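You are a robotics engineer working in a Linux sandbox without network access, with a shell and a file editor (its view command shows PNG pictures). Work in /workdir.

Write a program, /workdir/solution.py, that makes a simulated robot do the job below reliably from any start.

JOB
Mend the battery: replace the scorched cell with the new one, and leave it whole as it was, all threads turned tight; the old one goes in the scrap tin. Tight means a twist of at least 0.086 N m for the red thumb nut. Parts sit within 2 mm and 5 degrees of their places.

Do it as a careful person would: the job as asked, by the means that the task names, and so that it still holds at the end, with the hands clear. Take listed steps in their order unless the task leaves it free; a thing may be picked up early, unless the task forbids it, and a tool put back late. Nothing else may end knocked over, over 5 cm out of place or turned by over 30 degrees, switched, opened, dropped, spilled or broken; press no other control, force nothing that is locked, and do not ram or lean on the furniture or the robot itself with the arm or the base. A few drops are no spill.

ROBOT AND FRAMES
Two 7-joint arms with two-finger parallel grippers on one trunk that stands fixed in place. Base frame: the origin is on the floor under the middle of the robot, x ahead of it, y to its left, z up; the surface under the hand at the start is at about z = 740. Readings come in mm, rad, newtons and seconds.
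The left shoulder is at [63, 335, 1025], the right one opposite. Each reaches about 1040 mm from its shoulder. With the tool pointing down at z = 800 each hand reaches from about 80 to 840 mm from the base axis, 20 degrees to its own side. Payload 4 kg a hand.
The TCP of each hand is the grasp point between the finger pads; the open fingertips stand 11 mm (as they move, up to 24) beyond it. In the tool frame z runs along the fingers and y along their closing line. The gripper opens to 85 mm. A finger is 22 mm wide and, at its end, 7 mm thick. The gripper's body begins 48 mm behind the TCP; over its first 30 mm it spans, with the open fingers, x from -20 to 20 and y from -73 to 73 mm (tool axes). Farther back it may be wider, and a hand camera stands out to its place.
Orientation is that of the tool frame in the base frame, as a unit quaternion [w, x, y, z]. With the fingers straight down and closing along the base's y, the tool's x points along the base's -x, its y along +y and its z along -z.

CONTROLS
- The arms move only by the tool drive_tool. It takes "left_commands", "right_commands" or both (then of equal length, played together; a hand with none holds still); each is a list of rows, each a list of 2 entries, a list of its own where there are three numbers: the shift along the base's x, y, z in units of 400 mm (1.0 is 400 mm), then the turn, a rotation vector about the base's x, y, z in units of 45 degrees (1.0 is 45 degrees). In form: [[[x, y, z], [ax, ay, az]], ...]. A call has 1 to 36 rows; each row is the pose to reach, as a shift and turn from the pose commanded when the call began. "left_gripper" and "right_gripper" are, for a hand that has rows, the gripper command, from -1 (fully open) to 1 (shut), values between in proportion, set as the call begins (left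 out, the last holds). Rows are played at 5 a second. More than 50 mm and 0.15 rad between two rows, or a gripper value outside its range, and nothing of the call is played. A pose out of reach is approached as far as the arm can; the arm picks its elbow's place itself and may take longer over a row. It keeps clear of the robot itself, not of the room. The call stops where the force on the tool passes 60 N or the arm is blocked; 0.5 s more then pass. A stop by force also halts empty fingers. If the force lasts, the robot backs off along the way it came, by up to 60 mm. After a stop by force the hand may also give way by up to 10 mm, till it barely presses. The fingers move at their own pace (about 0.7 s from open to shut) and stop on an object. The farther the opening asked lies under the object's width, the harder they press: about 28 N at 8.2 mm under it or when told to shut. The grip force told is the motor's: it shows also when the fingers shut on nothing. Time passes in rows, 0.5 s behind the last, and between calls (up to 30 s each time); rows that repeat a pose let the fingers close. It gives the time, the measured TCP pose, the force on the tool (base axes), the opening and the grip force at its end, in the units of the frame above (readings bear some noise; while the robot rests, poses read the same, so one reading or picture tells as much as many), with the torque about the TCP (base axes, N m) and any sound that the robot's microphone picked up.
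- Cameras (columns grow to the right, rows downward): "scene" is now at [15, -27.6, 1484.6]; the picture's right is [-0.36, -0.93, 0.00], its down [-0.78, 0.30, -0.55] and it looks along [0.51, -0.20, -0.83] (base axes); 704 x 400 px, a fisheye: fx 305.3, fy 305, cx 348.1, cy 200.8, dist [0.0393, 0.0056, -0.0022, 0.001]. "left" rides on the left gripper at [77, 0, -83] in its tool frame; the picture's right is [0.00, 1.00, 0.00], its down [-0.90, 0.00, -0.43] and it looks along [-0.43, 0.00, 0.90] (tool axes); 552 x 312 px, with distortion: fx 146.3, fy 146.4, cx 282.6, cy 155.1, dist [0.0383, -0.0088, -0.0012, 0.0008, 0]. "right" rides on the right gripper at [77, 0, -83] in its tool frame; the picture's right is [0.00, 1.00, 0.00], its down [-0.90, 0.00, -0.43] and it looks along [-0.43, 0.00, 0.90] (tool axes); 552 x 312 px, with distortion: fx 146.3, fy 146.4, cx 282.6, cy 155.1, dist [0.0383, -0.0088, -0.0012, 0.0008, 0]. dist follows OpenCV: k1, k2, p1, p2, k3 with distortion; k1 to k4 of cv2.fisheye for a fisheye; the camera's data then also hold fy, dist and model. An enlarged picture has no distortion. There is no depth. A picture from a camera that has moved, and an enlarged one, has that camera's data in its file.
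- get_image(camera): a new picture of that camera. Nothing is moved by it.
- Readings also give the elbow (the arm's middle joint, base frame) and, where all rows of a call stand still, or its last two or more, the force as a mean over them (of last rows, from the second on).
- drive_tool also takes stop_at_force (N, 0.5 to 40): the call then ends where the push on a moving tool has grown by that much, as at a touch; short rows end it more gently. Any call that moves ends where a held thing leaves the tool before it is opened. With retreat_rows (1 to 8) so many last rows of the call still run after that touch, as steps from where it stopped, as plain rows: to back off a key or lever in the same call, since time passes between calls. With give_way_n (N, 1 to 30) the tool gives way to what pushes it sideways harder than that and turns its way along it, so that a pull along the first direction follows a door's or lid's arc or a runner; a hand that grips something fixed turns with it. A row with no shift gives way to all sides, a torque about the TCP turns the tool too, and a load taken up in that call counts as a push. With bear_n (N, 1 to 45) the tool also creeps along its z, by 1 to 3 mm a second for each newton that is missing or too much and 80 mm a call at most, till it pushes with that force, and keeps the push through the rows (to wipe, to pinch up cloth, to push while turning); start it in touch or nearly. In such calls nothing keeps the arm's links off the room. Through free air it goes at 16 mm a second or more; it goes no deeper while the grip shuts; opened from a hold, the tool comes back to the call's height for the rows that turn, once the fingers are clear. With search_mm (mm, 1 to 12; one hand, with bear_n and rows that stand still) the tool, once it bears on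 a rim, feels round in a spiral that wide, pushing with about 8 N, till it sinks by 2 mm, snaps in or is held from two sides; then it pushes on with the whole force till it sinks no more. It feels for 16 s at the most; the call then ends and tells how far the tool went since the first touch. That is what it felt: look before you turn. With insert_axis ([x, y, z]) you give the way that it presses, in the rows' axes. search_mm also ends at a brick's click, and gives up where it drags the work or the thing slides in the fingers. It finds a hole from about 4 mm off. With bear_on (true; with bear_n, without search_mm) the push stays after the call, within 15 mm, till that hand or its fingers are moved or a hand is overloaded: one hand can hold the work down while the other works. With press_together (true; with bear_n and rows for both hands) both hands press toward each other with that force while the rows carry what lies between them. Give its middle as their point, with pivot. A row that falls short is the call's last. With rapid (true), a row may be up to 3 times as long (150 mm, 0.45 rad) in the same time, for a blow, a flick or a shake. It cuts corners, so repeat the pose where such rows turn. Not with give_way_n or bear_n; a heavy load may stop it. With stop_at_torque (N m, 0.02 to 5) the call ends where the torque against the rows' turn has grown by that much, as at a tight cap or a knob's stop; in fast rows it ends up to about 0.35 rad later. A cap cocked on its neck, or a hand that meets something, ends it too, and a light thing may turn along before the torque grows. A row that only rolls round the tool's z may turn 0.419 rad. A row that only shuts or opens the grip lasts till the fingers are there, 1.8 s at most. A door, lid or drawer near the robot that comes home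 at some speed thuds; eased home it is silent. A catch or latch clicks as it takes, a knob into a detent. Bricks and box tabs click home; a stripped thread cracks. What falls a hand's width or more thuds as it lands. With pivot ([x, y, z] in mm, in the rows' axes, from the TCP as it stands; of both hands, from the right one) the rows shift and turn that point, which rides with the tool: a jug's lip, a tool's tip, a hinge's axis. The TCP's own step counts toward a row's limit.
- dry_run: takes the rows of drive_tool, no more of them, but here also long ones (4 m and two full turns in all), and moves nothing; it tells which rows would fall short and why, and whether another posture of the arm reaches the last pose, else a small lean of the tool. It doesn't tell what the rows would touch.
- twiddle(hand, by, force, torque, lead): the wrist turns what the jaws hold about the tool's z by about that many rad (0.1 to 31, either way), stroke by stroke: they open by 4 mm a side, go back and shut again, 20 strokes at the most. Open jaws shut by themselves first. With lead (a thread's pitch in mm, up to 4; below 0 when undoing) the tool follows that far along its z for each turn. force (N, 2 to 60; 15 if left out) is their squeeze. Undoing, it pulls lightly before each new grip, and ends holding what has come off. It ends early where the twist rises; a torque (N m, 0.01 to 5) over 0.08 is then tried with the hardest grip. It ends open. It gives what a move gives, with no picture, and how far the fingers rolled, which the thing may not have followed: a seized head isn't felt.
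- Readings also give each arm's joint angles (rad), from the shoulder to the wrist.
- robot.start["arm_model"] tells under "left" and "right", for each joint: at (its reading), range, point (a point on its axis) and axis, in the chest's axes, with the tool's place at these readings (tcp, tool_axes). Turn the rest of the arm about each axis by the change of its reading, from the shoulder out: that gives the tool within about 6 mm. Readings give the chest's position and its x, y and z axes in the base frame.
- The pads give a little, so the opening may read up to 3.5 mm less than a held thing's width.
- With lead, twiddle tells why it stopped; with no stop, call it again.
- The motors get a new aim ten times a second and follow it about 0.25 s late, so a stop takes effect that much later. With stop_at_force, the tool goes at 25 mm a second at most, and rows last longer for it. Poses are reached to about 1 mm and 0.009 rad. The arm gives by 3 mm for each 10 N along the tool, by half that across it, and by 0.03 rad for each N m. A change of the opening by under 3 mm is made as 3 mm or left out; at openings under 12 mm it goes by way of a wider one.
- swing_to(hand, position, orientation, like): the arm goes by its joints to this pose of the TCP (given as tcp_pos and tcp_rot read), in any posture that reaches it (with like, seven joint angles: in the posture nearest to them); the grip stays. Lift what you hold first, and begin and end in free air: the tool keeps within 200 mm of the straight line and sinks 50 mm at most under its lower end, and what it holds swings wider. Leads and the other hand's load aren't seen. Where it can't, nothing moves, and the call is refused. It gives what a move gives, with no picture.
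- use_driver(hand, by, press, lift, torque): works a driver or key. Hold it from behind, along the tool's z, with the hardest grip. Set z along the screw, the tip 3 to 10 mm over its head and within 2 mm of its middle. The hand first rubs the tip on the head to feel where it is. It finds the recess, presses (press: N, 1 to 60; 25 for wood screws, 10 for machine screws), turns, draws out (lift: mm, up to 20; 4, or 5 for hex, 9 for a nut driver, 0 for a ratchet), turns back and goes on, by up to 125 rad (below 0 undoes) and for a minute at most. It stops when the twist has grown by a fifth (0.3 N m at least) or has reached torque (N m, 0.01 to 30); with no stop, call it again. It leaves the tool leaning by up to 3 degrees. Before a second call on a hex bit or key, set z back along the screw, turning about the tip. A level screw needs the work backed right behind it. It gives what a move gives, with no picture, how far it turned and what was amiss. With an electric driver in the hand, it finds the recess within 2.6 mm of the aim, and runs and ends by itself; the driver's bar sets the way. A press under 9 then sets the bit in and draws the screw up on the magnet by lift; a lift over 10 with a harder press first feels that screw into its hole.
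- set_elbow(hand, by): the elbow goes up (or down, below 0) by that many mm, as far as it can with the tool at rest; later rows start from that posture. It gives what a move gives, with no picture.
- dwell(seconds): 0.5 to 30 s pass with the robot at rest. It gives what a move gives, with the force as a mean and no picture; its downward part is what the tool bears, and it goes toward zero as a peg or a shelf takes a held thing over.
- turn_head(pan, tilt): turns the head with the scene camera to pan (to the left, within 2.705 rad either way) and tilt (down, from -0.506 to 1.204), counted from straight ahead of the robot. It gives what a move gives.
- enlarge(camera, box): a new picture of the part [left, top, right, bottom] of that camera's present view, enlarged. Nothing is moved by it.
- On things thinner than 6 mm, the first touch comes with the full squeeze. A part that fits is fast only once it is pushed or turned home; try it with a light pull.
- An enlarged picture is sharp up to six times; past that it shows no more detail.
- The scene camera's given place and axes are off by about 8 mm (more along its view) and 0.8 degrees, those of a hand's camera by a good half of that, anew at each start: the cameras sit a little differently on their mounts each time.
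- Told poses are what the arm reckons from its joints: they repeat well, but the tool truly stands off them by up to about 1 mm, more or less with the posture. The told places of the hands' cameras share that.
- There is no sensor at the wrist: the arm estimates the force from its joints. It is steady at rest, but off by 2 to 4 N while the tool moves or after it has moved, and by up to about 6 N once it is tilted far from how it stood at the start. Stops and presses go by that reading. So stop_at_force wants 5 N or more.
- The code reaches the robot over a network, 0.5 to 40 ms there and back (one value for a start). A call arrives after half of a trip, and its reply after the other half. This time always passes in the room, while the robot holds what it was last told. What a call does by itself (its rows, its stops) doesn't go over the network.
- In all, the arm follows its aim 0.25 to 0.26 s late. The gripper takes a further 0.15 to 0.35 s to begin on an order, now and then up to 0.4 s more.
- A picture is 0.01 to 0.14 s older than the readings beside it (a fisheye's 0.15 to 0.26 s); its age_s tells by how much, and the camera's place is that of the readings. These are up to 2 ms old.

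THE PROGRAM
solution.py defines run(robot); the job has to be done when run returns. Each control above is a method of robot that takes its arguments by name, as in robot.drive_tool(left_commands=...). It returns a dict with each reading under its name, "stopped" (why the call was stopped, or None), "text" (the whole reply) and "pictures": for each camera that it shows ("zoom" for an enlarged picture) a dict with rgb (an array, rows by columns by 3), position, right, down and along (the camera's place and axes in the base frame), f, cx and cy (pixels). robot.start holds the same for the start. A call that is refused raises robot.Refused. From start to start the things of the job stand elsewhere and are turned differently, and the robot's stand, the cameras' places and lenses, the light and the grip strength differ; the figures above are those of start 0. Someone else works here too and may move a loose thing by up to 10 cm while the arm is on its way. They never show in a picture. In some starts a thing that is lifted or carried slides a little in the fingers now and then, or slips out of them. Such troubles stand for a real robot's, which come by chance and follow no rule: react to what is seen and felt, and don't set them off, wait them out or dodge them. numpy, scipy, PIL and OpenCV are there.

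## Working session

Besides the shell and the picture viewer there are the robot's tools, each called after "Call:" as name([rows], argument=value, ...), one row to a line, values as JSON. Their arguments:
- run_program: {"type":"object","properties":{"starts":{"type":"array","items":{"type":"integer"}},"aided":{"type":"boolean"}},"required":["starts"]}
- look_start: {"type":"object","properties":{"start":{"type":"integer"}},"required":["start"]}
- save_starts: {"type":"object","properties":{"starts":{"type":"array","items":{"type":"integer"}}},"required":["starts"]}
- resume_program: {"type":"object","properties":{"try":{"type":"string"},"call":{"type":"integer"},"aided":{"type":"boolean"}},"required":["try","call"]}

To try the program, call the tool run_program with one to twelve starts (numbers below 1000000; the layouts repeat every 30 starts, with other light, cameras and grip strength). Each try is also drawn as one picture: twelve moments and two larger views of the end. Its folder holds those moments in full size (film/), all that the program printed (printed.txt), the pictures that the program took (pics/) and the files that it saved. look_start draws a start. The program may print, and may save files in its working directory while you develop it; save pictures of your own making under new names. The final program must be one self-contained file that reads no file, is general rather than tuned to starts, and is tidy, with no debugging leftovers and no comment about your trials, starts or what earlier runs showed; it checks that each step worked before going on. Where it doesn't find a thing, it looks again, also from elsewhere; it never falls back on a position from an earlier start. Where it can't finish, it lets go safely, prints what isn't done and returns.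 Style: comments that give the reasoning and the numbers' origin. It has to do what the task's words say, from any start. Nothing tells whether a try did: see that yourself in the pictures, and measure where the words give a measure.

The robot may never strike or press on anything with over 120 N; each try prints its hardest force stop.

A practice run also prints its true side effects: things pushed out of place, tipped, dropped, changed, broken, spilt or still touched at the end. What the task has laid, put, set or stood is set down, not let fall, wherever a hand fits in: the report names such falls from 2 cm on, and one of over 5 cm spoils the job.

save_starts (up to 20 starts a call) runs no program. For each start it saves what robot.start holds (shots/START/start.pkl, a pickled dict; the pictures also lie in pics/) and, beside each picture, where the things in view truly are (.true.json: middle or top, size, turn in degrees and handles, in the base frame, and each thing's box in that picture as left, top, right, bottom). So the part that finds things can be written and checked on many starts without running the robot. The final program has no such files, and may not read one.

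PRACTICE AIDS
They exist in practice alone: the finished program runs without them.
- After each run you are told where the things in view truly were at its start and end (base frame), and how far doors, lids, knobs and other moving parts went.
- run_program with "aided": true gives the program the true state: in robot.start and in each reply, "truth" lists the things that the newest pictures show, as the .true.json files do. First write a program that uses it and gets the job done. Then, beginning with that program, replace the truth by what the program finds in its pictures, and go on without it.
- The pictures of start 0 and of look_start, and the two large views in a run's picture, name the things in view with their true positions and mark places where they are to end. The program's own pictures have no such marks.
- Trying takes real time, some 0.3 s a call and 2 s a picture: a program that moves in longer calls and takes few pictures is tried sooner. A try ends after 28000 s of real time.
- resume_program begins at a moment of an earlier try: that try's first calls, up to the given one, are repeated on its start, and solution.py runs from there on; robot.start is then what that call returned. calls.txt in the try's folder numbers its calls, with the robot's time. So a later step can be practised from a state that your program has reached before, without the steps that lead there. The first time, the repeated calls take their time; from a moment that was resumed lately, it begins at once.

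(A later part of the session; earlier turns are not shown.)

```bash
cd /workdir && cat src/c_map.py src/d_arm.py
```

```text
# ---------------------------------------------------------------- the bench from above

CELL_MM = 2.0       # grid of the maps; it spans all that the right hand reaches on its side
GRID = np.stack(np.meshgrid(np.arange(160, 820, CELL_MM), np.arange(-820, -140, CELL_MM), indexing="ij"), -1)


def from_above(views, z):
    """Colours on GRID at height z, each from the view that looks down on it most steeply,
    and the mask of what was seen at all."""
    points = np.dstack([GRID, np.full(GRID.shape[:2], z)])
    rgb = np.zeros(points.shape, np.float32)
    nearest = np.full(GRID.shape[:2], np.inf)
    for view in views:
        pixels = view.project(points)
        away = np.linalg.norm(GRID - view.camera.at[:2], axis=2)
        take = (view.sample(view.open_part(5), pixels) > 0.99) & (away < nearest)
        rgb[take], nearest[take] = view.sample(view.rgb, pixels)[take], away[take]
    return rgb, np.isfinite(nearest)


def greenness(rgb):
    return (rgb[..., 1] - np.maximum(rgb[..., 0], rgb[..., 2])) / (rgb.sum(-1) + 30)


def outside_by(points, pose, size):
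    """Distance of points (x, y) from a rectangle of that size round the pose; 0 inside."""
    local = (points - pose.at[:2]) @ about(UP, pose.yaw)[:2, :2]
    return np.linalg.norm(np.maximum(np.abs(local) - np.asarray(size[:2]) / 2, 0), axis=-1)


def stamp(size, yaw, reach):
    """The same distance on a small grid, for use as a filter kernel."""
    steps = CELL_MM * np.arange(-int(reach / CELL_MM), int(reach / CELL_MM) + 1)
    return outside_by(np.stack(np.meshgrid(steps, steps, indexing="ij"), -1), Pose.flat(0, 0, 0, yaw), size)


def hand_points(opening):
    """Points all over the fingers, the gripper's body and what is mounted on it (tool frame)."""
    blocks = finger_blocks(opening) + [box((-45, 45), (-45, 45), (-78, -200)),      # body
                                       box((-75, 104), (-22, 22), (-62, -115)),     # camera and its opposite
                                       box((0, 90), (-47, 47), (-130, -200))]       # wrist housing
    share = np.linspace(0, 1, 9)[:, None, None, None]
    return np.vstack([(b[:, None] * share + b[None] * (1 - share)).reshape(-1, 3) for b in blocks])


def headroom(heights, tool, opening):
    """How far the hand's lowest point stands over the height map; below 0 it would hit."""
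    points = tool(hand_points(opening))
    index = np.round((points[:, :2] - GRID[0, 0]) / CELL_MM).astype(int)
    index = np.clip(index, 0, np.array(heights.shape) - 1)
    return np.min(points[:, 2] - heights[index[:, 0], index[:, 1]])


class Bench:
    """What a survey shows: the green board, its bare patches, and where a part may be."""

    def __init__(self, views):
        self.views = views
        rgb, seen = from_above(views, BOARD_Z)
        green = colours(rgb)["green"] & seen
        _, labels, stats, _ = cv2.connectedComponentsWithStats(green.astype(np.uint8))
        green = np.isin(labels, 1 + np.flatnonzero(stats[1:, cv2.CC_STAT_AREA] > 600))
        if green.sum() * CELL_MM ** 2 < 0.3 * np.prod(BOARD.size[:2]):
            raise Trouble("the green board is not in view")
        (x, y), _, yaw = cv2.minAreaRect(GRID[green].astype(np.float32))
        self.board, _ = fit(BOARD, Pose.flat(x, y, BOARD_Z, wrap(yaw, 90)), views, FLAT, 12)
        self.beyond = outside_by(GRID, self.board, BOARD.size)
        # A peg is only three pixels wide and leaves them greenish, so bare means plainly green.
        self.bare = np.zeros_like(green)
        for view in views:
            hue = greenness(from_above([view], BOARD_Z)[0])
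            self.bare |= hue > 0.45 * np.median(greenness(rgb)[green])
        # The feeder begins at the dark face left of the board.
        rgb, seen = from_above(views, TABLE_Z)
        light = rgb.sum(2)
        table = np.median(light[seen & (self.beyond > 4) & (self.beyond < 30)])
        dark = seen & (self.past(GRID, 1, 1) > 6) & (light < 0.42 * table) & (GRID[..., 0] > x - 20)
        dark = cv2.morphologyEx(dark.astype(np.uint8), cv2.MORPH_OPEN, np.ones((9, 9)))
        self.feeder = np.maximum.accumulate(cv2.dilate(dark, np.ones((9, 3))), axis=1) > 0

    def past(self, points, axis, side):
        """How far points lie past one edge of the board: (0, 1) is the far one, (1, 1) the left."""
        return side * (points[..., :2] - self.board.at[:2]) @ self.board.axes[:2, axis] - BOARD.size[axis] / 2

    def ground(self, pose):
        return BOARD_Z if outside_by(pose.at[:2], self.board, BOARD.size) == 0 else TABLE_Z

    def heights(self, things, lying=None):
        """Height map with the known things on it. The wall is at least 40 right of the board. The
        leaflet leans back by 36 degrees from a foot at least 40 behind the board, and behind any
        part that is there (`lying`: its points)."""
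        foot = 40 if lying is None else max(40, self.past(lying, 0, 1).max() + 4)
        heights = TABLE_Z + np.maximum(self.past(GRID, 0, 1) - foot, 0) / np.tan(np.radians(36))
        heights[self.beyond < 1] = BOARD_Z
        heights[self.feeder] = np.maximum(heights[self.feeder], FEEDER_Z)
        heights[GRID[..., 1] < self.board(BOARD.points)[:, 1].min() - 40] = 2000
        for part, pose in things.items():
            under = outside_by(GRID, pose, part.size) < 2
            heights[under] = np.maximum(heights[under], pose.at[2] + part.top)
        return heights

    def search(self, part, z, taken):
        """Likely poses of a part whose origin is at height z, best first: its outline is to be
        filled with its colour and a band round it free of it."""
        rgb, seen = from_above(self.views, z + part.middle[2])
        classes = colours(rgb)
        match = classes["red" if part in NUTS else part.colour].astype(float)
        if part in (LID, TIN, BAR):     # as grey as the table, so only the board tells anything
            match = np.where(classes["green"], 0.0, np.where(self.beyond > 0, 0.5, match if part is BAR else 1.0))
        match = np.where(seen, match, 0.3).astype(np.float32)
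        yaws = [0] if part in NUTS else np.arange(-180, 0, 5)
        scores = []
        for yaw in yaws:
            away = stamp(part.size - 4, yaw, np.hypot(*part.size[:2]) / 2 + 14)
            body, band = away == 0, (away > 4) & (away < 12)
            scores.append(cv2.filter2D(match, -1, body / body.sum() - band / band.sum()))
        score, which = np.max(scores, 0), np.argmax(scores, 0)
        score[self.beyond > 110] = 0
        for other, pose in taken.items():
            score[outside_by(GRID, pose, other.size) < 4] = 0
        poses = []
        while score.max() > 0.25 and len(poses) < 3:
            spot = np.unravel_index(score.argmax(), score.shape)
            poses.append(Pose.flat(*GRID[spot], z, yaws[which[spot]]))
            score[outside_by(GRID, poses[-1], part.size) < 8] = 0
        return poses

    def free_spots(self, part, things, near):
        """For each way round, the best bare place on the board for a part, with its score: how
        clear it is of the rest (up to 12), less a little for the way from `near`."""
        blurred = outside_by(GRID, self.board, BOARD.size - 12) > 0     # the edge is no obstacle
        room = CELL_MM * cv2.distanceTransform((self.bare | blurred).astype(np.uint8), cv2.DIST_L2, 5)
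        inside = -np.max([self.past(GRID, axis, side) for axis in (0, 1) for side in (-1, 1)], 0)
        room = np.minimum(room, inside + (12 if part is LID else 0))    # the lid may overhang a little
        for other, pose in things.items():
            # The case creeps while its nuts are turned, and the fingers need room beside a cell.
            room = np.minimum(room, outside_by(GRID, pose, other.size) - {CASE: 12, NEW_CELL: 16}.get(other, 4))
        room = np.minimum(room, 12).astype(np.float32)
        spots = []
        for yaw in near.yaw + np.arange(-90, 90, 15):
            body = np.any([stamp(size, yaw, 88) == 0 for size in part.room], 0)
            score = cv2.erode(room, body.astype(np.uint8)) - 0.02 * np.linalg.norm(GRID - near.at[:2], axis=2)
            spot = np.unravel_index(score.argmax(), score.shape)
            spots += [(score[spot], Pose.flat(*GRID[spot], BOARD_Z - part.foot, yaw + flip)) for flip in (0, 180)]
        return spots

# ---------------------------------------------------------------- moving and looking

def bearing(pose):
    """Heading of a place from the right shoulder."""
    return np.degrees(np.arctan2(pose.at[1] + 335, pose.at[0] - 60))


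def wind(tool):
    """How far the right wrist is wound from the middle of its range (about 175 either way)."""
    return wrap(tool.yaw - bearing(tool) - 154)


def wound(pose, z, degrees):
    """The tool straight down over a place, with the wrist wound that far."""
    return hand_down(*pose.at[:2], z, bearing(pose) + 154 + degrees)


class Arm:
    """One arm: its latest readings, and moves to poses in the base frame."""

    def __init__(self, robot, side):
        self.robot, self.side = robot, side
        self.holds = None           # width of what is carried
        self.note(robot.start)

    def note(self, reply):
        def reading(name):
            return reply[self.side + "_" + name]

        self.pose = Pose(reading("tcp_pos"), Rotation.from_quat(np.roll(reading("tcp_rot"), -1)).as_matrix())
        self.opening, self.joints, self.elbow = reading("grip_width"), reading("joint angles"), reading("elbow")
        self.stopped = reply.get("stopped") or ""
        if self.holds and self.opening < self.holds - 5:
            self.holds = None
            raise Trouble("it slipped out of the fingers")

    def call(self, control, **arguments):
        self.note(getattr(self.robot, control)(hand=self.side, **arguments))

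    def play(self, rows, opening=None, **options):
        """Rows of (shift, rotation vector in rad). The last is repeated, for the arm to settle."""
        options[self.side + "_commands"] = [[(shift / 400).tolist(), (turn / (np.pi / 4)).tolist()]
                                            for shift, turn in rows + rows[-1:]]
        if opening is not None:
            options[self.side + "_gripper"] = float(np.clip(1 - 2 * opening / 85, -1, 1))
        self.note(self.robot.drive_tool(**options))

    def fingers(self, opening):
        self.holds = None
        self.play([(np.zeros(3), np.zeros(3))], opening)

    def roll(self, degrees, rise=0.0):
        """Turn about the vertical. Faster than 0.2 rad a row, the arm would swing its elbow."""
        shares = np.linspace(0, 1, int(abs(np.radians(degrees)) / 0.2) + 2)[1:]
        self.play([(share * rise * UP, share * np.radians(degrees) * UP) for share in shares])

    def turn_to(self, goal):
        """The turn about the vertical that leads to a pose; the right wrist goes the way it can."""
        if self.side == "left":
            return wrap(goal.yaw - self.pose.yaw)
        joint = np.degrees(self.joints[6])
        now = joint + wrap(wind(self.pose) - joint)
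        return wind(goal) - now + bearing(goal) - bearing(self.pose)

    def way(self, goal, stride=35.0):
        """Poses on the straight way to a goal, at most `stride` and 0.14 rad apart."""
        shift, turn = goal.at - self.pose.at, self.turn_to(goal)
        lean = Rotation.from_matrix(about(UP, -turn) @ goal.axes @ self.pose.axes.T).as_rotvec()
        count = int(max(np.linalg.norm(shift) / stride, (abs(np.radians(turn)) + np.linalg.norm(lean)) / 0.14)) + 1
        return [Pose(self.pose.at + share * shift, about(UP, share * turn) @ turned(share * lean) @ self.pose.axes)
                for share in np.linspace(0, 1, count + 1)[1:]]

    def move(self, goal, opening=None, stride=35.0, **options):
        """Go straight to a pose, in calls of 21 rows, which keeps each call's turn under a half."""
        start, poses = self.pose, self.way(goal, stride)
        while poses:
            batch, poses = poses[:21], poses[21:]
            self.play([(pose.at - start.at, Rotation.from_matrix(pose.axes @ start.axes.T).as_rotvec())
                       for pose in batch], opening, **options)
            start = batch[-1]
            if self.stopped:
                return

    def go(self, goal, opening=None):
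        """A move through free air, which has to arrive."""
        for _ in range(2):
            self.move(goal, opening)
            if np.linalg.norm(goal.at - self.pose.at) < 5 and abs(wrap(goal.yaw - self.pose.yaw)) < 5:
                return
            if self.stopped:
                break
        raise Trouble(f"the {self.side} hand did not arrive: {self.stopped or 'out of reach'}")

    def feel(self, goal, stride=2.0, guard=9.0):
        """A slow move that ends at a touch; True if nothing was in the way. The force is only
        estimated, so a stop counts when the next try gets no farther."""
        for _ in range(6):
            before = self.pose.at
            self.move(goal, stride=stride, stop_at_force=guard)
            if not self.stopped:
                return True
            if np.linalg.norm(self.pose.at - before) < 1:
                break
        return False


class Eye:
    """The right hand's camera."""

    def __init__(self, robot, arm):
        self.robot, self.arm = robot, arm
        self.mount = np.zeros(6)
        self.lens = View(robot.get_image(camera="right")["pictures"]["right"], arm.pose, arm.opening, self.mount)
        self.in_tool = arm.pose.inverse() * self.lens.told

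    def look(self, points=None, margin=0.0):
        """An enlarged picture of some points and a margin round them, or of all there is to see."""
        size = np.array(self.lens.rgb.shape[1::-1])
        low, high = np.zeros(2), size
        if points is not None:
            self.lens.camera = self.arm.pose * self.in_tool
            pixels = self.lens.project(points)
            pad = 6 + margin * self.lens.f / np.median(self.lens.depth(points))
            low = np.clip(pixels.min(0) - pad, 0, size - 52)        # 52 rows are enlarged six times
            high = np.clip(pixels.max(0) + pad, low + 52, size)
        picture = self.robot.enlarge(camera="right", box=[int(edge) for edge in (*low, *high)])["pictures"]["zoom"]
        return View(picture, self.arm.pose, self.arm.opening, self.mount)
```

```bash
cd /workdir && cat src/e_job.py
```

```text
# ---------------------------------------------------------------- handling parts

LEFT_REST = hand_down(375, 100, 1060, 0)        # clear of the right hand's camera and elbow


class Hands:
    """Finding, picking up and putting down the parts, and what is known of where they are."""

    def __init__(self, robot):
        self.right, self.left = Arm(robot, "right"), Arm(robot, "left")
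        self.eye = Eye(robot, self.right)
        self.bench = None
        self.things = {}                    # poses of the case and of all that lies about
        self.fitted = {LID, BAR, OLD_CELL, *NUTS}       # what is in its place in the battery
        self.astray = set()                 # parts that have fallen somewhere
        self.held = self.grasp = None       # the part in the right hand, and its pose in the tool frame
        self.surveys = 0

    # ------------------------------------------------ getting about

    def rise(self):
        if self.right.pose.at[2] < SAFE_Z - 3:
            self.right.go(self.right.pose.raised(SAFE_Z - self.right.pose.at[2]))

    def travel(self, goal, opening=None):
        """To a pose at the safe height or above; by the board's middle if the wall is in the way."""
        arm = self.right
        goal = goal.raised(max(SAFE_Z - goal.at[2], 0))
        self.rise()
        if self.bench:
            heights = self.bench.heights({})
            if min(headroom(heights, pose, 40) for pose in arm.way(goal)) < 0:
                for axes in (arm.pose.axes, goal.axes):
                    arm.go(Pose([*self.bench.board.at[:2], goal.at[2]], axes))
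        arm.go(goal, opening)
        self.mind_elbow()

    def mind_elbow(self):
        """Rolling the wrist tips the elbow sideways, where the wall is; at its highest it is over the arm."""
        across = about(UP, -bearing(self.right.pose)) @ np.subtract(self.right.elbow, [60, -335, 0])
        if abs(across[1]) > 130:
            self.right.call("set_elbow", by=200)

    def clear_hand(self, tool, opening, things):
        """A pose of the tool turned about the vertical by as little as keeps the hand off everything."""
        heights = self.bench.heights(things)
        poses = [Pose(tool.at, about(UP, turn) @ tool.axes) for turn in sorted(range(-180, 180, 15), key=abs)]
        poses = [pose for pose in poses if abs(wind(pose)) < 150]
        return max(poses, key=lambda pose: min(headroom(heights, pose, opening), 0))

    def others(self, *parts):
        return {part: pose for part, pose in self.things.items() if part not in parts}

    # ------------------------------------------------ finding things

    def look(self, points=None, margin=0.0):
        view = self.eye.look(points, margin)
        if self.held:
            grown = (self.held.points - self.held.middle) * (1 + 6 / self.held.size) + self.held.middle
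            view.hiding = [(self.right.pose * self.grasp)(grown)]
        return view

    def survey(self):
        """Two pictures of the whole bench, each time from slightly other places. With a part in the
        hand they are taken low, and from the sides, since the part hides what is under it."""
        x, y = self.bench.board.at[:2] if self.bench else (470, -450)
        x += (0, -40, 40)[self.surveys % 3]
        self.surveys += 1
        views = []
        for shift in (150, 60, -40) if self.held else (100, -40):
            self.travel(hand_down(x, y + shift, 900 if self.held else 1020, 90), None if self.held else 85)
            views.append(self.look())
        self.bench = Bench(views)

    def viewpoint(self, part, pose):
        """From where a part is looked at: from over it, but from beside it when the lid is carried."""
        tool = part.hand(pose) if not self.held else Pose(pose.at, self.right.pose.axes)
        if self.held is LID:
            tool = LID.hand(pose).shifted(-110 * pose.axes[:, 1])
        return self.clear_hand(hand_down(*tool.at[:2], SAFE_Z, tool.yaw), 40, {})

    def inspect(self, part, guess):
        """A part's pose from close by, or None if it is not near the guess."""
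        for _ in range(3):
            tool = self.viewpoint(part, guess)
            self.travel(tool, None if self.held else 85 if part in (LID, CASE) else 40)
            views = [self.look(guess(part.points), 15)]
            pose, quality = fit(part, guess, views, ROUND if part in NUTS else FLAT, 12)
            if part in CELLS and quality > 0.15:
                # A cell may lie on pegs or off the board: a second picture from its side gives its height.
                inward = np.sign((self.bench.board.at - pose.at) @ pose.axes[:, 1]) * pose.axes[:, 1]
                self.travel(tool.shifted(70 * inward * [1, 1, 0]))
                views.append(self.look(pose(part.points), 20))
                pose, quality = fit(part, pose, views, LYING, 8)
                pose = views[0].red_end_first(pose)
            if quality > 0.45 and apart(pose, guess) < 12:
                self.close_views = views
                return pose
            if quality < 0.25:
                return None
            guess = pose
        return None

    def find(self, part):
        """Look at a part where it was; if it is not there, search the bench. The closed case is
        found by its lid."""
        seen, lift = (LID, RIM_Z - BOARD_Z) if part is CASE and LID in self.fitted else (part, 0)
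        before = self.things.get(part)
        guesses = [before.raised(lift)] if before else self.bench.search(seen, BOARD_Z - part.foot + lift, self.things)
        for attempt in range(4):
            for guess in guesses:
                if before and part not in CELLS and abs(wrap(guess.yaw - before.yaw)) > 90:
                    guess = guess * HALF_TURN           # keep it the same way round
                pose = self.inspect(seen, guess)
                if pose:
                    self.things[part] = pose.raised(-lift)
                    return self.things[part]
            if attempt < 3:
                self.survey()
                guesses = self.bench.search(seen, BOARD_Z - part.foot + lift, {} if attempt else self.others(part))
        raise Trouble(f"the {part.name} was not found")

    def check_grasp(self):
        """See how the held part lies in the fingers, as it may have slid."""
        guess = self.right.pose * self.grasp
        slack = (3, 1, 1, 0, 0, 0) if self.held in NUTS else GRIPPED
        pose, quality = fit(self.held, guess, [self.eye.look(guess(self.held.points), 8)], slack, 6)
        if quality < 0.4:
            raise Trouble(f"the {self.held.name} does not lie in the fingers as it should")
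        self.grasp = self.right.pose.inverse() * pose

    # ------------------------------------------------ picking up and putting down

    def grip(self, part, pose, width):
        self.right.fingers(0)
        if abs(self.right.opening - width) > 3:
            self.right.fingers(width + 8)
            raise Trouble(f"the fingers did not close on the {part.name}")
        self.right.holds = width
        self.held, self.grasp = part, self.right.pose.inverse() * pose
        self.grasp.at[1] = 0.0          # the fingers centre it

    def reach_down(self, tool, opening):
        self.travel(tool, opening)
        if not (self.right.feel(tool.raised(10), stride=10) and self.right.feel(tool)):
            if self.right.pose.at[2] > tool.at[2] + 3:
                raise Trouble("something is in the fingers' way")

    def pick(self, part, pose, tool=None, width=None):
        tool, width = tool or part.hand(pose), width or part.width
        self.reach_down(tool, width + (8.5 if part in CELLS else 13))
        self.grip(part, pose, width)
        self.things.pop(part, None)
        self.fitted.discard(part)
        self.astray.discard(part)
        self.right.move(self.right.pose.raised(24), stride=2.5)     # slowly off studs and out of clips
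        self.rise()

    def lower(self, goal, approach, guard=9.0):
        """Bring the held part down on a pose, till it bears; gives how much too high it then is.
        The last steps above `approach` are each aimed anew, which takes up the joints' play."""
        tool = goal * self.grasp.inverse()
        self.travel(tool)
        for height, stride in ((approach + 6, 10), (approach + 3, 2), (approach, 2)):
            if not self.right.feel(tool.raised(height), stride):
                break
        else:
            self.right.feel(tool.raised(-9), guard=guard)
        return self.right.pose.at[2] - tool.at[2]

    def let_go(self):
        self.right.fingers(self.right.opening + 8.5)
        self.held = self.grasp = None

    def parking(self, part, grasp=None):
        """A free place for a part, where the hand can put it down and take it again. Room is kept
        for the lid and the bar while they are still to come off."""
        things, case = self.others(part), self.things[CASE]
        for other in [p for p in (LID, BAR) if p in self.fitted and p is not part and part in NUTS + [LID]] + [part]:
            heights = self.bench.heights(things)

            def worth(spot):
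                score, pose = spot
                tools = [other.hand(pose)] + ([pose * grasp.inverse()] if grasp and other is part else [])
                return (score - sum(0.01 * abs(wind(tool) + 50) + 50 * (abs(wind(tool)) > 140)
                                    - 5 * min(headroom(heights, tool, other.width + 13), 0) for tool in tools))

            things[other] = max(self.bench.free_spots(other, things, case), key=worth)[1]
        return things[part]

    def put_down(self, place):
        part = self.held
        for _ in range(3):
            if abs(self.lower(place, approach=6)) < 6:
                self.things[part] = self.right.pose * self.grasp
                self.things[part] = Pose.flat(*self.things[part].at[:2], place.at[2], self.things[part].yaw)
                self.let_go()
                self.rise()
                return
            self.survey()           # something has come to lie there
            place = self.parking(part, self.grasp)
        raise Trouble(f"there is no room for the {part.name}")

    def pick_cell(self, part, skip):
        """Pick up a loose cell by the grip that has most room: from the sides, at its middle if
        possible, or else by its ends. `skip` passes over grips that have failed."""
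        pose = self.find(part)
        heights = self.bench.heights(self.others(part), pose(part.points))
        rgb, seen = from_above(self.close_views[:1], PEG_Z)
        pegs = seen & colours(rgb)["grey"] & (outside_by(GRID, self.bench.board, BOARD.size - 8) == 0)
        pegs &= outside_by(GRID, pose, part.size) > 0
        heights[pegs] = np.maximum(heights[pegs], PEG_Z)
        grips = []
        for turn, shift in [(turn, shift) for turn in (0, 180) for shift in (0, -6, 6, -14, 14, -22, 22)] + [(90, 0), (-90, 0)]:
            width = part.size[0] + 1 if abs(turn) == 90 else part.width
            tool = part.hand(pose * Pose.flat(shift, 0, tip_reach(width) - tip_reach(part.width), turn))
            # Up to 3 higher, the fingertips still reach 2 below the cell's axis.
            lack = max(0.5 - min(headroom(heights, tool, opening) for opening in (width, width + 10)), 0)
            cost = min(lack, 3) + 10 * np.log1p(max(lack - 3, 0)) + 2 * (turn != 0) + 2 * (abs(shift) > 6)
            cost += 0.02 * abs(shift) + 20 * (abs(wind(tool)) > 160)
            grips.append((cost, len(grips), tool.raised(min(lack, 3)), width))
        self.pick(part, pose, *sorted(grips)[skip % 5][2:])

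    def pick_up(self, part, skip=0):
        """Take a part from wherever it lies."""
        if part in CELLS:
            return self.pick_cell(part, skip)
        pose = self.find(part)
        if part in NUTS:
            pose = Pose.flat(*pose.at, self.clear_hand(part.hand(pose), part.width + 13, self.others(part)).yaw - 180)
        self.pick(part, pose)
```

```bash
cd /workdir && cat src/f_steps.py; cat dev/wrap.py dev/build.py
```

```text
# ---------------------------------------------------------------- the job

THREAD = 2200       # degrees from a tight nut to a free one: 4.9 of thread at a pitch of 0.8


class Job(Hands):
    """The steps of the repair. Each can be run again after a Trouble and goes on from what is."""

    def __init__(self, robot):
        super().__init__(robot)
        self.slot = None            # pose of the scorched cell in the case
        self.bracing = None         # the left hand's way back, while it holds the case

    def seat(self, part):
        """Where a part belongs in the battery."""
        case = self.things[CASE]
        if part in CELLS:
            return case * self.slot
        if part in NUTS:
            return case * Pose.flat(STUDS[NUTS.index(part)], 0, LID_TOP_Z - BOARD_Z, 0)
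        return case.raised((RIM_Z if part is LID else BAR_Z) - BOARD_Z)

    def begin(self, attempt):
        """Find the closed case, and learn from it how the camera truly sits on the hand."""
        self.left.go(LEFT_REST)
        self.right.go(hand_down(450, -450, 1020, self.right.pose.yaw))
        self.survey()
        for guess in self.bench.search(LID, RIM_Z, {})[:1 + attempt]:
            views = []
            for z, yaw in ((930, 90), (845, 180), (845, 90), (845, 0)):
                self.right.go(hand_down(*guess.at[:2], z, yaw))
                self.mind_elbow()
                views.append(self.look(guess(LID.points), 30))
                if len(views) == 1:
                    guess, quality = fit(LID, guess, views, FLAT, 14)
                    if quality < 0.2:
                        break
            else:
                mount, lid, error = fit_mount(views, guess)
                if error < 0.3 and min(agreement(LID, lid, [view]) for view in views) > 0.4:
                    self.eye.mount = mount
                    self.things[CASE] = lid.raised(BOARD_Z - RIM_Z)
                    return
        raise Trouble("the closed case was not found")

    # ------------------------------------------------ nuts

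    def sweep(self, nut):
        """The range of the wrist for a stroke: up to a half turn, in which the camera stays clear."""
        heights = self.bench.heights({})
        clear = {angle for angle in range(-150, 161, 10)
                 if headroom(heights, wound(nut, LID_TOP_Z + NUTS[0].grip, angle), 30) > 0}
        for span in (180, 150, 120, 90, 60, 30):
            for low in sorted(clear, key=lambda angle: abs(angle + span / 2 + 20)):
                if clear.issuperset(range(low, low + span + 1, 10)):
                    return low, low + span
        raise Trouble("there is no room to turn the nut")

    def centre_on(self, part, nut, angle, home):
        """Set the open fingers round a nut on its stud. Off its middle they drag the loose case a
        little with each stroke, so they are set a trifle toward where it stood at first (`home`)."""
        tool = wound(nut, nut.at[2] + part.grip, angle)
        if apart(tool, self.right.pose) > 4 or self.right.pose.at[2] > tool.at[2] + 4:
            self.reach_down(tool, 32)
        elif abs(self.right.turn_to(tool)) > 5:
            self.right.roll(self.right.turn_to(tool))
        nut, quality = fit(part, nut, [self.eye.look(nut(part.points), 8)], ROUND, 4)
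        if quality < 0.4:
            raise Trouble(f"the {part.name} is not between the fingers")
        self.right.move(wound(nut.shifted(np.clip(0.1 * (home.at - nut.at), -0.5, 0.5)), nut.at[2] + part.grip, angle))
        self.things[CASE] = self.things[CASE].shifted((nut.at - self.seat(part).at) * [1, 1, 0])
        return nut

    def turn_nut(self, part, nut, degrees):
        """Turn a nut by strokes of the wrist (above 0 undoes). Ends with the fingers shut on it."""
        (low, high), home = self.sweep(nut), nut
        for stroke in range(int(np.ceil(abs(degrees) / (high - low)))):
            if stroke:
                self.right.fingers(32)
            nut = self.centre_on(part, nut, low if degrees > 0 else high, home)
            self.right.fingers(12)
            if abs(self.right.opening - part.width) > 3:
                raise Trouble(f"the fingers did not close on the {part.name}")
            turn = np.sign(degrees) * (high - low)
            self.right.roll(turn, PITCH * turn / 360)
            nut = Pose.flat(*nut.at[:2], np.clip(nut.at[2] + PITCH * turn / 360, LID_TOP_Z, STUD_Z - 2), 0)
        return nut

    def unscrew(self, part):
        """Turn a nut off its stud and lift it. A nut that still holds would lift the lid along."""
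        nut = self.inspect(part, self.seat(part))
        if not nut:
            raise Trouble(f"the {part.name} is not on its stud")
        for degrees in [THREAD + 100] + [360] * 6:
            nut = self.turn_nut(part, nut, degrees)
            self.grip(part, nut, part.width)
            start, around = self.right.pose, nut(box((-45, 45), (-45, 45), (0,)))
            lid, before = fit(LID, self.seat(LID), [self.look(around)], FLAT, 4)
            self.right.move(start.raised(7), stride=1.5)
            if agreement(LID, lid, [self.look(around)]) > 0.6 * before:
                self.fitted.discard(part)
                return self.rise()
            self.right.feel(start)
            self.let_go()
        raise Trouble(f"the {part.name} does not come off")

    def screw_on(self, part, attempt):
        if part not in self.fitted:
            self.pick_up(part)
            self.find(CASE)
            seat = self.seat(part)
            self.travel(wound(seat, SAFE_Z, self.sweep(seat)[1]))
            self.check_grasp()
            # The lid has play on the studs, so the stud itself is the mark.
            stud = Pose.flat(*seat.at[:2], STUD_Z, 0)
            stud, quality = fit(STUD, stud, [self.look(stud(STUD.points), 8)], ROUND, 3)
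            if quality < 0.4:
                raise Trouble("the stud was not seen")
            nut = Pose.flat(*stud.at[:2], STUD_Z - 2, (self.right.pose * self.grasp).yaw)
            if abs(self.lower(nut, approach=4)) > 3.5:
                raise Trouble(f"the {part.name} missed its stud")
            self.right.roll(-90, -0.5)
            self.let_go()
            self.fitted.add(part)
            nut = self.turn_nut(part, nut, 500 - THREAD)
            self.right.fingers(32)
        else:
            self.find(CASE)
            nut = self.seat(part)
        self.tighten(part, nut)

    def tighten(self, part, nut):
        """Twiddle till the twist holds twice. 0.13 and 0.16 N m are well over the 0.086 asked for,
        and under the 0.2 at which the loose case would turn along."""
        (low, high), home = self.sweep(nut), nut
        tight = False
        for _ in range(int(THREAD / (high - low)) + 4):
            nut = self.centre_on(part, nut, high, home)
            self.right.call("twiddle", by=0.3 if tight else float(np.radians(high - low - 5)),
                            lead=PITCH, torque=0.16 if tight else 0.13)
            if "rose to the torque" not in self.right.stopped:
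                tight = False
            elif tight:
                return self.rise()
            else:
                tight = True
            nut = Pose.flat(*nut.at[:2], max(nut.at[2] - PITCH / 2, LID_TOP_Z), 0)
        raise Trouble(f"the {part.name} does not get tight")

    # ------------------------------------------------ lid and bar

    def take_off(self, part, attempt):
        """Take a nut, the lid or the bar off the case and park it on the board."""
        if part not in self.fitted | self.astray:
            return
        self.survey()
        self.find(CASE)
        place = self.parking(part)
        if part in self.astray:
            self.pick_up(part)
        elif part in NUTS:
            self.unscrew(part)
        else:
            self.pick(part, self.seat(part))
        self.put_down(place)

    def put_on(self, part, attempt):
        """Lower the bar or the lid over the studs; only with both in their holes does it get down."""
        if part in self.fitted:
            return
        self.pick_up(part)
        for miss in ((0, 0), (0, 0), (1, 0), (-1, 0), (0, 1), (0, -1)):
            self.find(CASE)
            seat = self.seat(part)
            self.travel(part.hand(seat))
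            self.check_grasp()
            if abs(self.lower(seat * Pose.flat(*miss, 0, 0), approach=STUD_Z + 3 - seat.at[2])) < 3:
                self.let_go()
                self.fitted.add(part)
                return self.rise()
        raise Trouble(f"the {part.name} does not go over the studs")

    # ------------------------------------------------ cells

    def find_slot(self):
        """The scorched cell is the one that is not blue; the new one has to lie the same way round."""
        case, view = self.find(CASE), self.close_views[0]
        slots = [Pose.flat(along, 0, CELL_Z - BOARD_Z, 90) for along in SLOTS]
        blue = [colours(view.along_top(case * slot, -18, 18))["blue"].mean() for slot in slots]
        if np.sum(np.array(blue) > 0.4) != len(SLOTS) - 1:
            raise Trouble("it is not plain which cell is scorched")
        self.slot = case.inverse() * view.red_end_first(case * slots[np.argmin(blue)])

    def brace(self):
        """The clips hold a cell harder than the case weighs, so the left hand bears on both rims,
        near the case's left end. It leans far out, to leave the room above to the right hand."""
        case = self.things[CASE]
        heights = self.bench.heights({})
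        tip = case([min(-50, self.slot.at[0] - 32), 0, RIM_Z - BOARD_Z])
        holds = []
        for skew in (15, 0, -15):
            for lean in (55, 45):
                opening = 2 * (40.5 / np.cos(np.radians(skew)) - 3.7)       # finger middles over the rims
                axes = hand_down(0, 0, 0, case.yaw + 180 + skew).axes @ about([0, 1, 0], lean)
                tool = Pose(tip + axes @ [11, 0, -tip_reach(opening)], axes)
                # The left arm reaches best from 115 degrees.
                cost = abs(case.yaw + 180 + skew - 115) + 2 * (55 - lean) - 10 * min(headroom(heights, tool, opening) - 5, 0)
                holds.append((cost, len(holds), tool, opening))
        tool, opening = min(holds)[2:]
        self.bracing = tool.shifted(40 * UP - 60 * tool.axes[:, 2])
        self.left.call("swing_to", position=self.bracing.at.tolist(), like=[0.76, 0.82, -0.19, 1.68, 1.04, -0.38, -0.57],
                       orientation=np.roll(Rotation.from_matrix(tool.axes).as_quat(), 1).tolist())
        self.left.go(tool.raised(12), opening)
        if self.left.feel(tool.raised(-8)) or abs(self.left.pose.at[2] - tool.at[2]) > 5:
            raise Trouble("the left hand did not find the case's rim")
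        self.left.move(self.left.pose.raised(-4))       # the arm gives, and so bears on with about 8 N

    def unbrace(self):
        if self.bracing:
            self.left.move(self.left.pose.raised(20))
            self.left.move(self.bracing.raised(30))
            self.left.call("swing_to", position=LEFT_REST.at.tolist(), like=self.rest_joints,
                           orientation=np.roll(Rotation.from_matrix(LEFT_REST.axes).as_quat(), 1).tolist())
            self.bracing = None

    def scrap_old_cell(self, attempt):
        self.find(TIN)
        if OLD_CELL in self.fitted:
            self.find_slot()
            self.travel(Pose([*self.seat(OLD_CELL).at[:2], SAFE_Z + 25], self.cell_hand().axes), 27)
            self.rest_joints = self.left.joints
            self.brace()
            self.pick(OLD_CELL, self.seat(OLD_CELL), self.cell_hand())
            self.unbrace()
        else:
            self.pick_up(OLD_CELL, attempt - 1)
        self.check_grasp()
        tin = self.find(TIN)
        heights = self.bench.heights({})
        place = max((tin * Pose.flat(0, 0, 4 - OLD_CELL.foot, turn) for turn in (0, 180)),      # its floor is 4 up
                    key=lambda pose: 10 * min(headroom(heights, pose * self.grasp.inverse(), 27), 0)
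                    - abs(wind(pose * self.grasp.inverse())) / 100)
        if abs(self.lower(place, approach=8)) > 6:
            raise Trouble("the scorched cell did not get to the tin's floor")
        self.let_go()
        self.rise()

    def cell_hand(self):
        """The tool at the slot, the way round that suits the wrist."""
        return min((OLD_CELL.hand(self.seat(OLD_CELL) * turn) for turn in (Pose.flat(0, 0, 0, 0), HALF_TURN)),
                   key=lambda tool: abs(wind(tool)))

    def fit_new_cell(self, attempt):
        if NEW_CELL not in self.fitted:
            self.survey()
            self.pick_up(NEW_CELL, attempt)
            if abs(self.grasp.axes[0, 0]) < 0.9 or abs(self.grasp.at[0]) > 8 \
                    or abs(wind(self.seat(NEW_CELL) * self.grasp.inverse())) > 150:
                self.put_down(self.parking(NEW_CELL, self.grasp))       # this grip would not do in the case
                self.pick_up(NEW_CELL)
            self.travel(self.seat(NEW_CELL) * self.grasp.inverse())
            self.find(CASE)
            self.check_grasp()
            if abs(self.lower(self.seat(NEW_CELL), approach=22, guard=22)) > 5:     # the clips snap at 10 N
                raise Trouble("the new cell does not go into its clips")
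            self.let_go()
            self.fitted.add(NEW_CELL)
        # Press it home at both clips with the shut fingertips, which also tells its height.
        self.rise()
        for along in (-14, 14):
            tool = self.cell_hand().shifted(along * self.seat(NEW_CELL).axes[:, 0])
            tool.at[2] = CELL_Z + NEW_CELL.top + tip_reach(0)
            self.right.go(tool.raised(16), 0)
            if self.right.feel(tool.raised(-9), guard=20) or abs(self.right.pose.at[2] - tool.at[2]) > 2.5:
                raise Trouble("the new cell does not sit in its clips")
            self.right.go(tool.raised(16))

    # ------------------------------------------------ when a step goes wrong, and the end

    def free_hands(self):
        """Set down what is held, or note where it fell, and take both hands off the work."""
        if self.held and not self.right.holds:
            pose = self.right.pose * self.grasp
            self.things[self.held] = Pose.flat(*pose.at[:2], self.bench.ground(pose) - self.held.foot, pose.yaw)
            self.astray.add(self.held)
            self.held = self.grasp = None
        if self.held in self.fitted:
            self.let_go()
        if not self.held and self.right.pose.at[2] < SAFE_Z - 3:
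            self.right.fingers(max(self.right.opening, 27))
        self.rise()
        self.unbrace()
        if self.held:
            self.put_down(self.parking(self.held, self.grasp))

    def finish(self, attempt):
        self.travel(hand_down(*self.bench.board.at[:2], 1020, 90), 85)

    def steps(self):
        return ([("find the battery", self.begin)]
                + [(f"take off the {part.name}", partial(self.take_off, part)) for part in (*NUTS, LID, BAR)]
                + [("put the scorched cell in the tin", self.scrap_old_cell), ("fit the new cell", self.fit_new_cell)]
                + [(f"put on the {part.name}", partial(self.put_on, part)) for part in (BAR, LID)]
                + [(f"screw on the {part.name}", partial(self.screw_on, part)) for part in NUTS]
                + [("take the hands clear", self.finish)])


def run(robot):
    job = Job(robot)
    steps = job.steps()
    for number, (name, step) in enumerate(steps):
        for attempt in range(ATTEMPTS + 1):
            try:
                if attempt:
                    job.free_hands()
                if attempt < ATTEMPTS:
                    step(attempt)
                    break
            except (Trouble, robot.Refused) as trouble:
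                print(f"{name}: {trouble}")
        else:
            print("Not done:", "; ".join(name for name, _ in steps[number:]))
            return
    print("The battery is mended.")

# ================================================================ development logging only
import pickle as _pk, time as _time, traceback as _tb
np.set_printoptions(precision=1, suppress=True, linewidth=200)
_LOG = open('log.txt', 'w', buffering=1)
def _log(*a): print(*a, file=_LOG)
_S = dict(n=RESUME['call'] if RESUME else 0, truth={}, fits=[], t=0, seen={})
_ALL = {p.name: p for p in (BOARD, CASE, STUD, TIN, LID, BAR, *NUTS, *CELLS)}
_TRUE = {'case': 'battery case', 'lid': 'battery case lid', 'clamp bar': 'white clamp bar', 'scrap tin': 'scrap tin', 'new cell': 'cell',
         'scorched cell': 'scorched cell', 'left nut': 'red thumb nut', 'right nut': 'red thumb nut', 'board': 'green kit board'}
def _P(p): return '%.1f %.1f %.1f y%.1f t%.1f' % (*p.at, p.yaw, p.tilt)
class _Proxy:
    def __init__(s, r): s._r = r; s.start = r.start; s.Refused = r.Refused
    def __getattr__(s, name):
        def call(**kw):
            _S['n'] += 1
            try: r = getattr(s._r, name)(**kw)
            except s.Refused as e:
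                _log('!!!! REFUSED', _S['n'], name, e); _S['n'] -= 1; raise
            if r.get('truth'):
                _S['truth'] = [t for t in r['truth'] if 'centre' in t and t['name'] in _TRUE.values()]
                _log('     T', '; '.join('%s %d %d %d y%d t%d' % (t['name'].split()[-1] if t['name'] != 'scorched cell' else 'old', *t['centre'], t['yaw'], t['tilt']) for t in _S['truth'] if 'board' not in t['name']))
            if 'right_tcp_pos' in r:
                h = kw.get('hand') or ('left' if 'left_commands' in kw else 'right')
                p = Pose(r[h + '_tcp_pos'], Rotation.from_quat(np.roll(r[h + '_tcp_rot'], -1)).as_matrix())
                extra = [l[:110] for l in r['text'].split('\n') if not l.startswith(('left_', 'right_', 'chest', 'head', 'time', 'right joints', 'left joints', 'stopped'))]
                _S['t'] = r['time']
                _log('%4d' % _S['n'], '%.0fs' % r['time'], h[0], name[:5], _P(p), 'w%.1f' % r[h + '_grip_width'], 'F', np.array(r[h + '_wrist_force']), 'j7 %.0f' % np.degrees(r[h + '_joint angles'][6]),
                     'ey %.0f' % r[h + '_elbow'][1], 'g%s' % kw['stop_at_force'] if 'stop_at_force' in kw else '', ('STOP ' + r['stopped'].replace('the force on the tool changed by as much as was asked', 'force')[:100]) if r['stopped'] else '', extra or '')
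            return r
        return call
_look0 = Eye.look
def _look(self, *a, **k):
    v = _look0(self, *a, **k); v.call = _S['n']; v.mount0 = self.mount; return v
Eye.look = _look
_fit0 = fit
def fit(part, guess, views, slack, span):
    pose, q = _fit0(part, guess, views, slack, span)
    d = guess.inverse() * pose
    _log('     fit', part.name, [v.call for v in views], _P(pose), 'd', d.at, 'q%.2f' % q)
    _S['fits'].append(dict(part=part.name, guess=(guess.at, guess.axes), pose=(pose.at, pose.axes), q=q, slack=slack, span=span,
                           views=[(v.call, v.tool.at, v.tool.axes, v.opening, v.mount0, v.hiding) for v in views]))
    return pose, q
_fm0 = fit_mount
def fit_mount(views, lid):
    m, l, e = _fm0(views, lid); _log('     mount', m[:3], np.degrees(m[3:]), _P(l), 'err %.2f' % e, ['%.2f' % agreement(LID, l, [v]) for v in views]); return m, l, e
def _trace(cls, name):
    f = getattr(cls, name)
    def g(self, *a, **k):
        _log('  >', name, *[x.name if isinstance(x, Part) else _P(x) if isinstance(x, Pose) else x for x in a])
        try: r = f(self, *a, **k)
        except Trouble as e:
            if not hasattr(e, 'told'): e.told = 1; _log('!!!! TROUBLE', _S['n'], name, e)
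            raise
        if r is not None: _log('  <', name, _P(r) if isinstance(r, Pose) else r)
        if name == 'lower': _log('     off', (self.right.pose * self.grasp).at - a[0].at)
        if name == 'check_grasp': _log('     grasp', self.grasp.at, np.degrees(Rotation.from_matrix(self.grasp.axes @ np.diag([1, -1, -1.])).as_rotvec()))
        return r
    setattr(cls, name, g)
for _n in 'survey find check_grasp pick lower parking put_down'.split(): _trace(Hands, _n)
for _n in 'sweep turn_nut unscrew tighten find_slot brace unbrace free_hands'.split(): _trace(Job, _n)
_steps0 = Job.steps
def _steps(self):
    out = []
    for i, (name, step) in enumerate(_steps0(self)):
        def g(attempt, i=i, name=name, step=step):
            _log('====', i, name, 'attempt', attempt, 'call', _S['n'], 't', _S['t'])
            if not attempt:
                L = lambda p: (p.at.tolist(), p.axes.tolist())
                _pk.dump(dict(step=i, call=_S['n'], things={p.name: L(q) for p, q in self.things.items()}, fitted=[p.name for p in self.fitted],
                              slot=self.slot and L(self.slot), mount=self.eye.mount.tolist()), open('state%d.pkl' % i, 'wb'))
            try: step(attempt)
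            except Trouble as e:
                if not hasattr(e, 'told'): _log('!!!! TROUBLE', _S['n'], name, e)
                raise
            finally: _pk.dump(_S['fits'], open('fits.pkl', 'wb'))
        out.append((name, g))
    if RESUME:
        self.things = {_ALL[n]: Pose(*q) for n, q in RESUME['things'].items()}; self.fitted = {_ALL[n] for n in RESUME['fitted']}
        self.slot = RESUME['slot'] and Pose(*RESUME['slot']); self.eye.mount = np.array(RESUME['mount']); self.survey()
        out = out[RESUME['step']:]
    return out[:UNTIL]
Job.steps = _steps
_run0 = run
def run(robot):
    try: _run0(_Proxy(robot))
    except Exception:
        _log(_tb.format_exc()); raise
import sys, glob, pickle
# build.py [clean | dev [until] | resume RUN STEP [count]]
src=''.join(open(f).read().rstrip('\n')+'\n\n' for f in sorted(glob.glob('/workdir/src/*.py'))).rstrip('\n')+'\n'
mode=sys.argv[1]
if mode!='clean':
    res,until=None,99
    if mode=='dev' and len(sys.argv)>2: until=int(sys.argv[2])
    if mode=='resume':
        res=pickle.load(open(f'/workdir/runs/{sys.argv[2]}/state{sys.argv[3]}.pkl','rb')); print('call',res['call'])
        if len(sys.argv)>4: until=int(sys.argv[4])
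    src+=f'\nRESUME={res!r}\nUNTIL={until}\n'+open('/workdir/dev/wrap.py').read()
open('/workdir/solution.py','w').write(src); compile(src,'s','exec')
```

```bash
cd /workdir && ls && ls runs | tail -12 && ls runs/$(ls runs | tail -1) && ls dev && cat dev/tr.sh dev/rep.py dev/slides.py && nproc && free -g
```

```text
dev
pics
runs
shots
solution.py
src
start0
v
017_start23
017_start27
017_start5
017_start7
017_start8
018_start2
019_start2
019_start23
019_start27
019_start4
019_start7
019_start8
calls.txt
film
film.png
fits.pkl
log.txt
pics
printed.txt
solution.py
state0.pkl
state1.pkl
state2.pkl
state3.pkl
state4.pkl
state5.pkl
state6.pkl
am.py
build.py
kin.py
lay.py
m.py
mont.py
pre.py
rep.py
slides.py
t1.py
t2.py
topview.py
tr.sh
vt.py
wrap.py
xlib.py
#!/bin/bash
# tr.sh run n-th-trouble before after   (T=regex keeps those truth entries)
f=/tmp/log_$1.txt
python3 - "$1" "$T" > $f <<'P'
import sys,re
last=None
for l in open(f'/workdir/runs/{sys.argv[1]}/log.txt'):
    l=l.rstrip()
    if l.startswith('     T '):
        if not sys.argv[2]: continue
        e='; '.join(x for x in l[7:].split('; ') if re.match(sys.argv[2],x))
        if e and e!=last: print('     T',e)
        last=e; continue
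    l=re.sub(r'stopped in row \d+ \(\w+ hand\): ','',l); l=re.sub(r'; the commanded pose[^\[]*','',l); l=re.sub(r'\["left joints allow.*','',l); l=l.replace(' drive ',' ')
    print(re.sub(r' +',' ',l))
P
if [[ "$2" =~ ^[0-9]+$ ]]; then l=$(grep -n '!!!!' $f | sed -n "${2}p" | cut -d: -f1); else l=$(grep -n -- "$2" $f | sed -n "${N:-1}p" | cut -d: -f1); fi
sed -n "$((l>${3:-12}?l-${3:-12}:1)),$((l+${4:-0}))p" $f | cut -c1-${W:-150}
import pickle, sys, time, glob, json, re, os
for _f in sorted(glob.glob('/workdir/src/[a-c]_*.py')): exec(open(_f).read())
np.set_printoptions(precision=2,suppress=True,linewidth=200)
ALL={p.name:p for p in (BOARD,CASE,STUD,TIN,LID,BAR,*NUTS,*CELLS)}
_M={}
def picfile(run,call):
    if run not in _M:
        calls=[int(l.split()[0]) for l in open(f'/workdir/runs/{run}/calls.txt') if l.split() and l.split()[-1] in('enlarge','get_image')]
        files=sorted((f for f in glob.glob(f'/workdir/runs/{run}/pics/*.png') if not os.path.basename(f).startswith('000')),key=lambda f:int(os.path.basename(f).split('_')[0]))
        _M[run]=dict(zip(calls[::-1],files[::-1]))
    return _M[run][call]
def view(run,rec):
    call,at,axes,opening,mount,hiding=rec
    f=picfile(run,call); p=json.load(open(f[:-3]+'json')); p['rgb']=cv2.imread(f)[:,:,::-1]
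    v=View(p,Pose(at,axes),opening,mount); v.hiding=hiding; v.call=call; return v
def fits(pattern,part,test=lambda d:True):
    for f in sorted(glob.glob(f'/workdir/runs/{pattern}/fits.pkl')):
        run=f.split('/')[-2]
        for d in pickle.load(open(f,'rb')):
            if part in d['part'] and test(d):
                yield dict(d,run=run,part=ALL[d['part']],guess=Pose(*d['guess']),pose=Pose(*d['pose']),views=[view(run,r) for r in d['views']])
def draw(v,items,text='',margin=1.5):
    im=v.rgb[:,:,::-1].clip(0,255).astype(np.uint8).copy()
    m=v.open_part(margin); cs,_=cv2.findContours((m<.5).astype(np.uint8),cv2.RETR_LIST,cv2.CHAIN_APPROX_NONE); cv2.drawContours(im,cs,-1,(255,0,255),1)
    for part,pose in items:
        e=find_edges(v,part,pose,1.2,margin)
        for u in v.project(outline(v,pose(part.points))[0]): cv2.circle(im,tuple(int(a) for a in u.round()),1,(255,255,0),-1)
        for u in e[2]: cv2.circle(im,tuple(int(a) for a in u.round()),1,(0,255,255),-1)
    cv2.putText(im,text,(3,16),cv2.FONT_HERSHEY_SIMPLEX,0.55,(0,255,255),1)
    return im
def mont(ims,cols,scale=1,out='/workdir/v/a.png'):
    ims=[cv2.resize(cv2.resize(i,(552,312)),None,fx=scale,fy=scale,interpolation=cv2.INTER_AREA) for i in ims]
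    while len(ims)%cols: ims.append(np.zeros_like(ims[0]))
    cv2.imwrite(out,np.vstack([np.hstack(ims[i:i+cols]) for i in range(0,len(ims),cols)]))
def show(F,cols=3,scale=0.85):
    mont([draw(d['views'][0],[(d['part'],d['pose'])],'%s %d q%.2f'%(d['run'],d['views'][0].call,d['q'])) for d in F],cols,scale)
import sys,re,numpy as np
# prints jumps of things relative to the tool while held, and jumps of things that lie about
for run in sys.argv[1:]:
    out=[];T=None;prev={};held=None;step='';lastT=[]
    for l in open(f'/workdir/runs/{run}/log.txt'):
        if l.startswith('===='): step=l[5:32].strip()
        if l.startswith('     T '):
            T=[(e.split()[0],np.array(list(map(float,e.split()[1:4]))),int(e.split()[4][1:]),int(e.split()[5][1:])) for e in l[7:].strip().split('; ') if e]
            continue
        m=re.match(r' *(\d+) (\d+)s r \w+ (\S+) (\S+) (\S+) y(\S+) t(\S+) w(\S+)',l)
        if not m or T is None: continue
        n,t,x,y,z,yaw,tilt,w=map(float,m.groups()); p=np.array([x,y,z])
        near=[e for e in T if np.linalg.norm((e[1]-p)[:2])<25 and 8<z-e[1][2]<36 and abs(w-{'lid':14,'bar':14,'nut':21.6,'cell':18.3,'old':18.3}.get(e[0],-9))<1.5]
        if near and tilt<1.5:
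            e=near[0]; a=np.radians(yaw); d=e[1]-p; rel=np.array([-(d[0]*np.cos(a)+d[1]*np.sin(a)),-d[0]*np.sin(a)+d[1]*np.cos(a),-d[2],e[3]])
            if held and held[0]==e[0] and np.abs(rel-held[1]).max()>2.2: out.append(f'  call {n:.0f} t{t:.0f} [{step}] {e[0]} in hand {held[1].round(1)} -> {rel.round(1)} z{z:.0f}')
            held=(e[0],rel)
        else:
            if held and w<10: out.append(f'  call {n:.0f} t{t:.0f} [{step}] {held[0]} LOST z{z:.0f}')
            held=None
        for name in ('case','tin','cell','lid','bar','nut','old'):
            now=[e for e in T if e[0]==name]; old=prev.get(name,[])
            if len(now)==len(old):
                for e in now:
                    o=min(old,key=lambda o:np.linalg.norm(o[1]-e[1]))
                    if np.linalg.norm(o[1]-e[1])>6 and not any(np.linalg.norm((q[1]-p)[:2])<25 and z-q[1][2]<36 for q in [e]) and (name in('case','tin') or len(now)==1 and name!='cell' and name!='nut'): out.append(f'  call {n:.0f} t{t:.0f} [{step}] {name} moved {o[1]} y{o[2]} -> {e[1]} y{e[2]} t{e[3]}')
            if now: prev[name]=now
        T=None
    print(run); print('\n'.join(out))
2
               total        used        free      shared  buff/cache   available
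Mem:               3           0           3           0           0           3
Swap:              0           0           0
```

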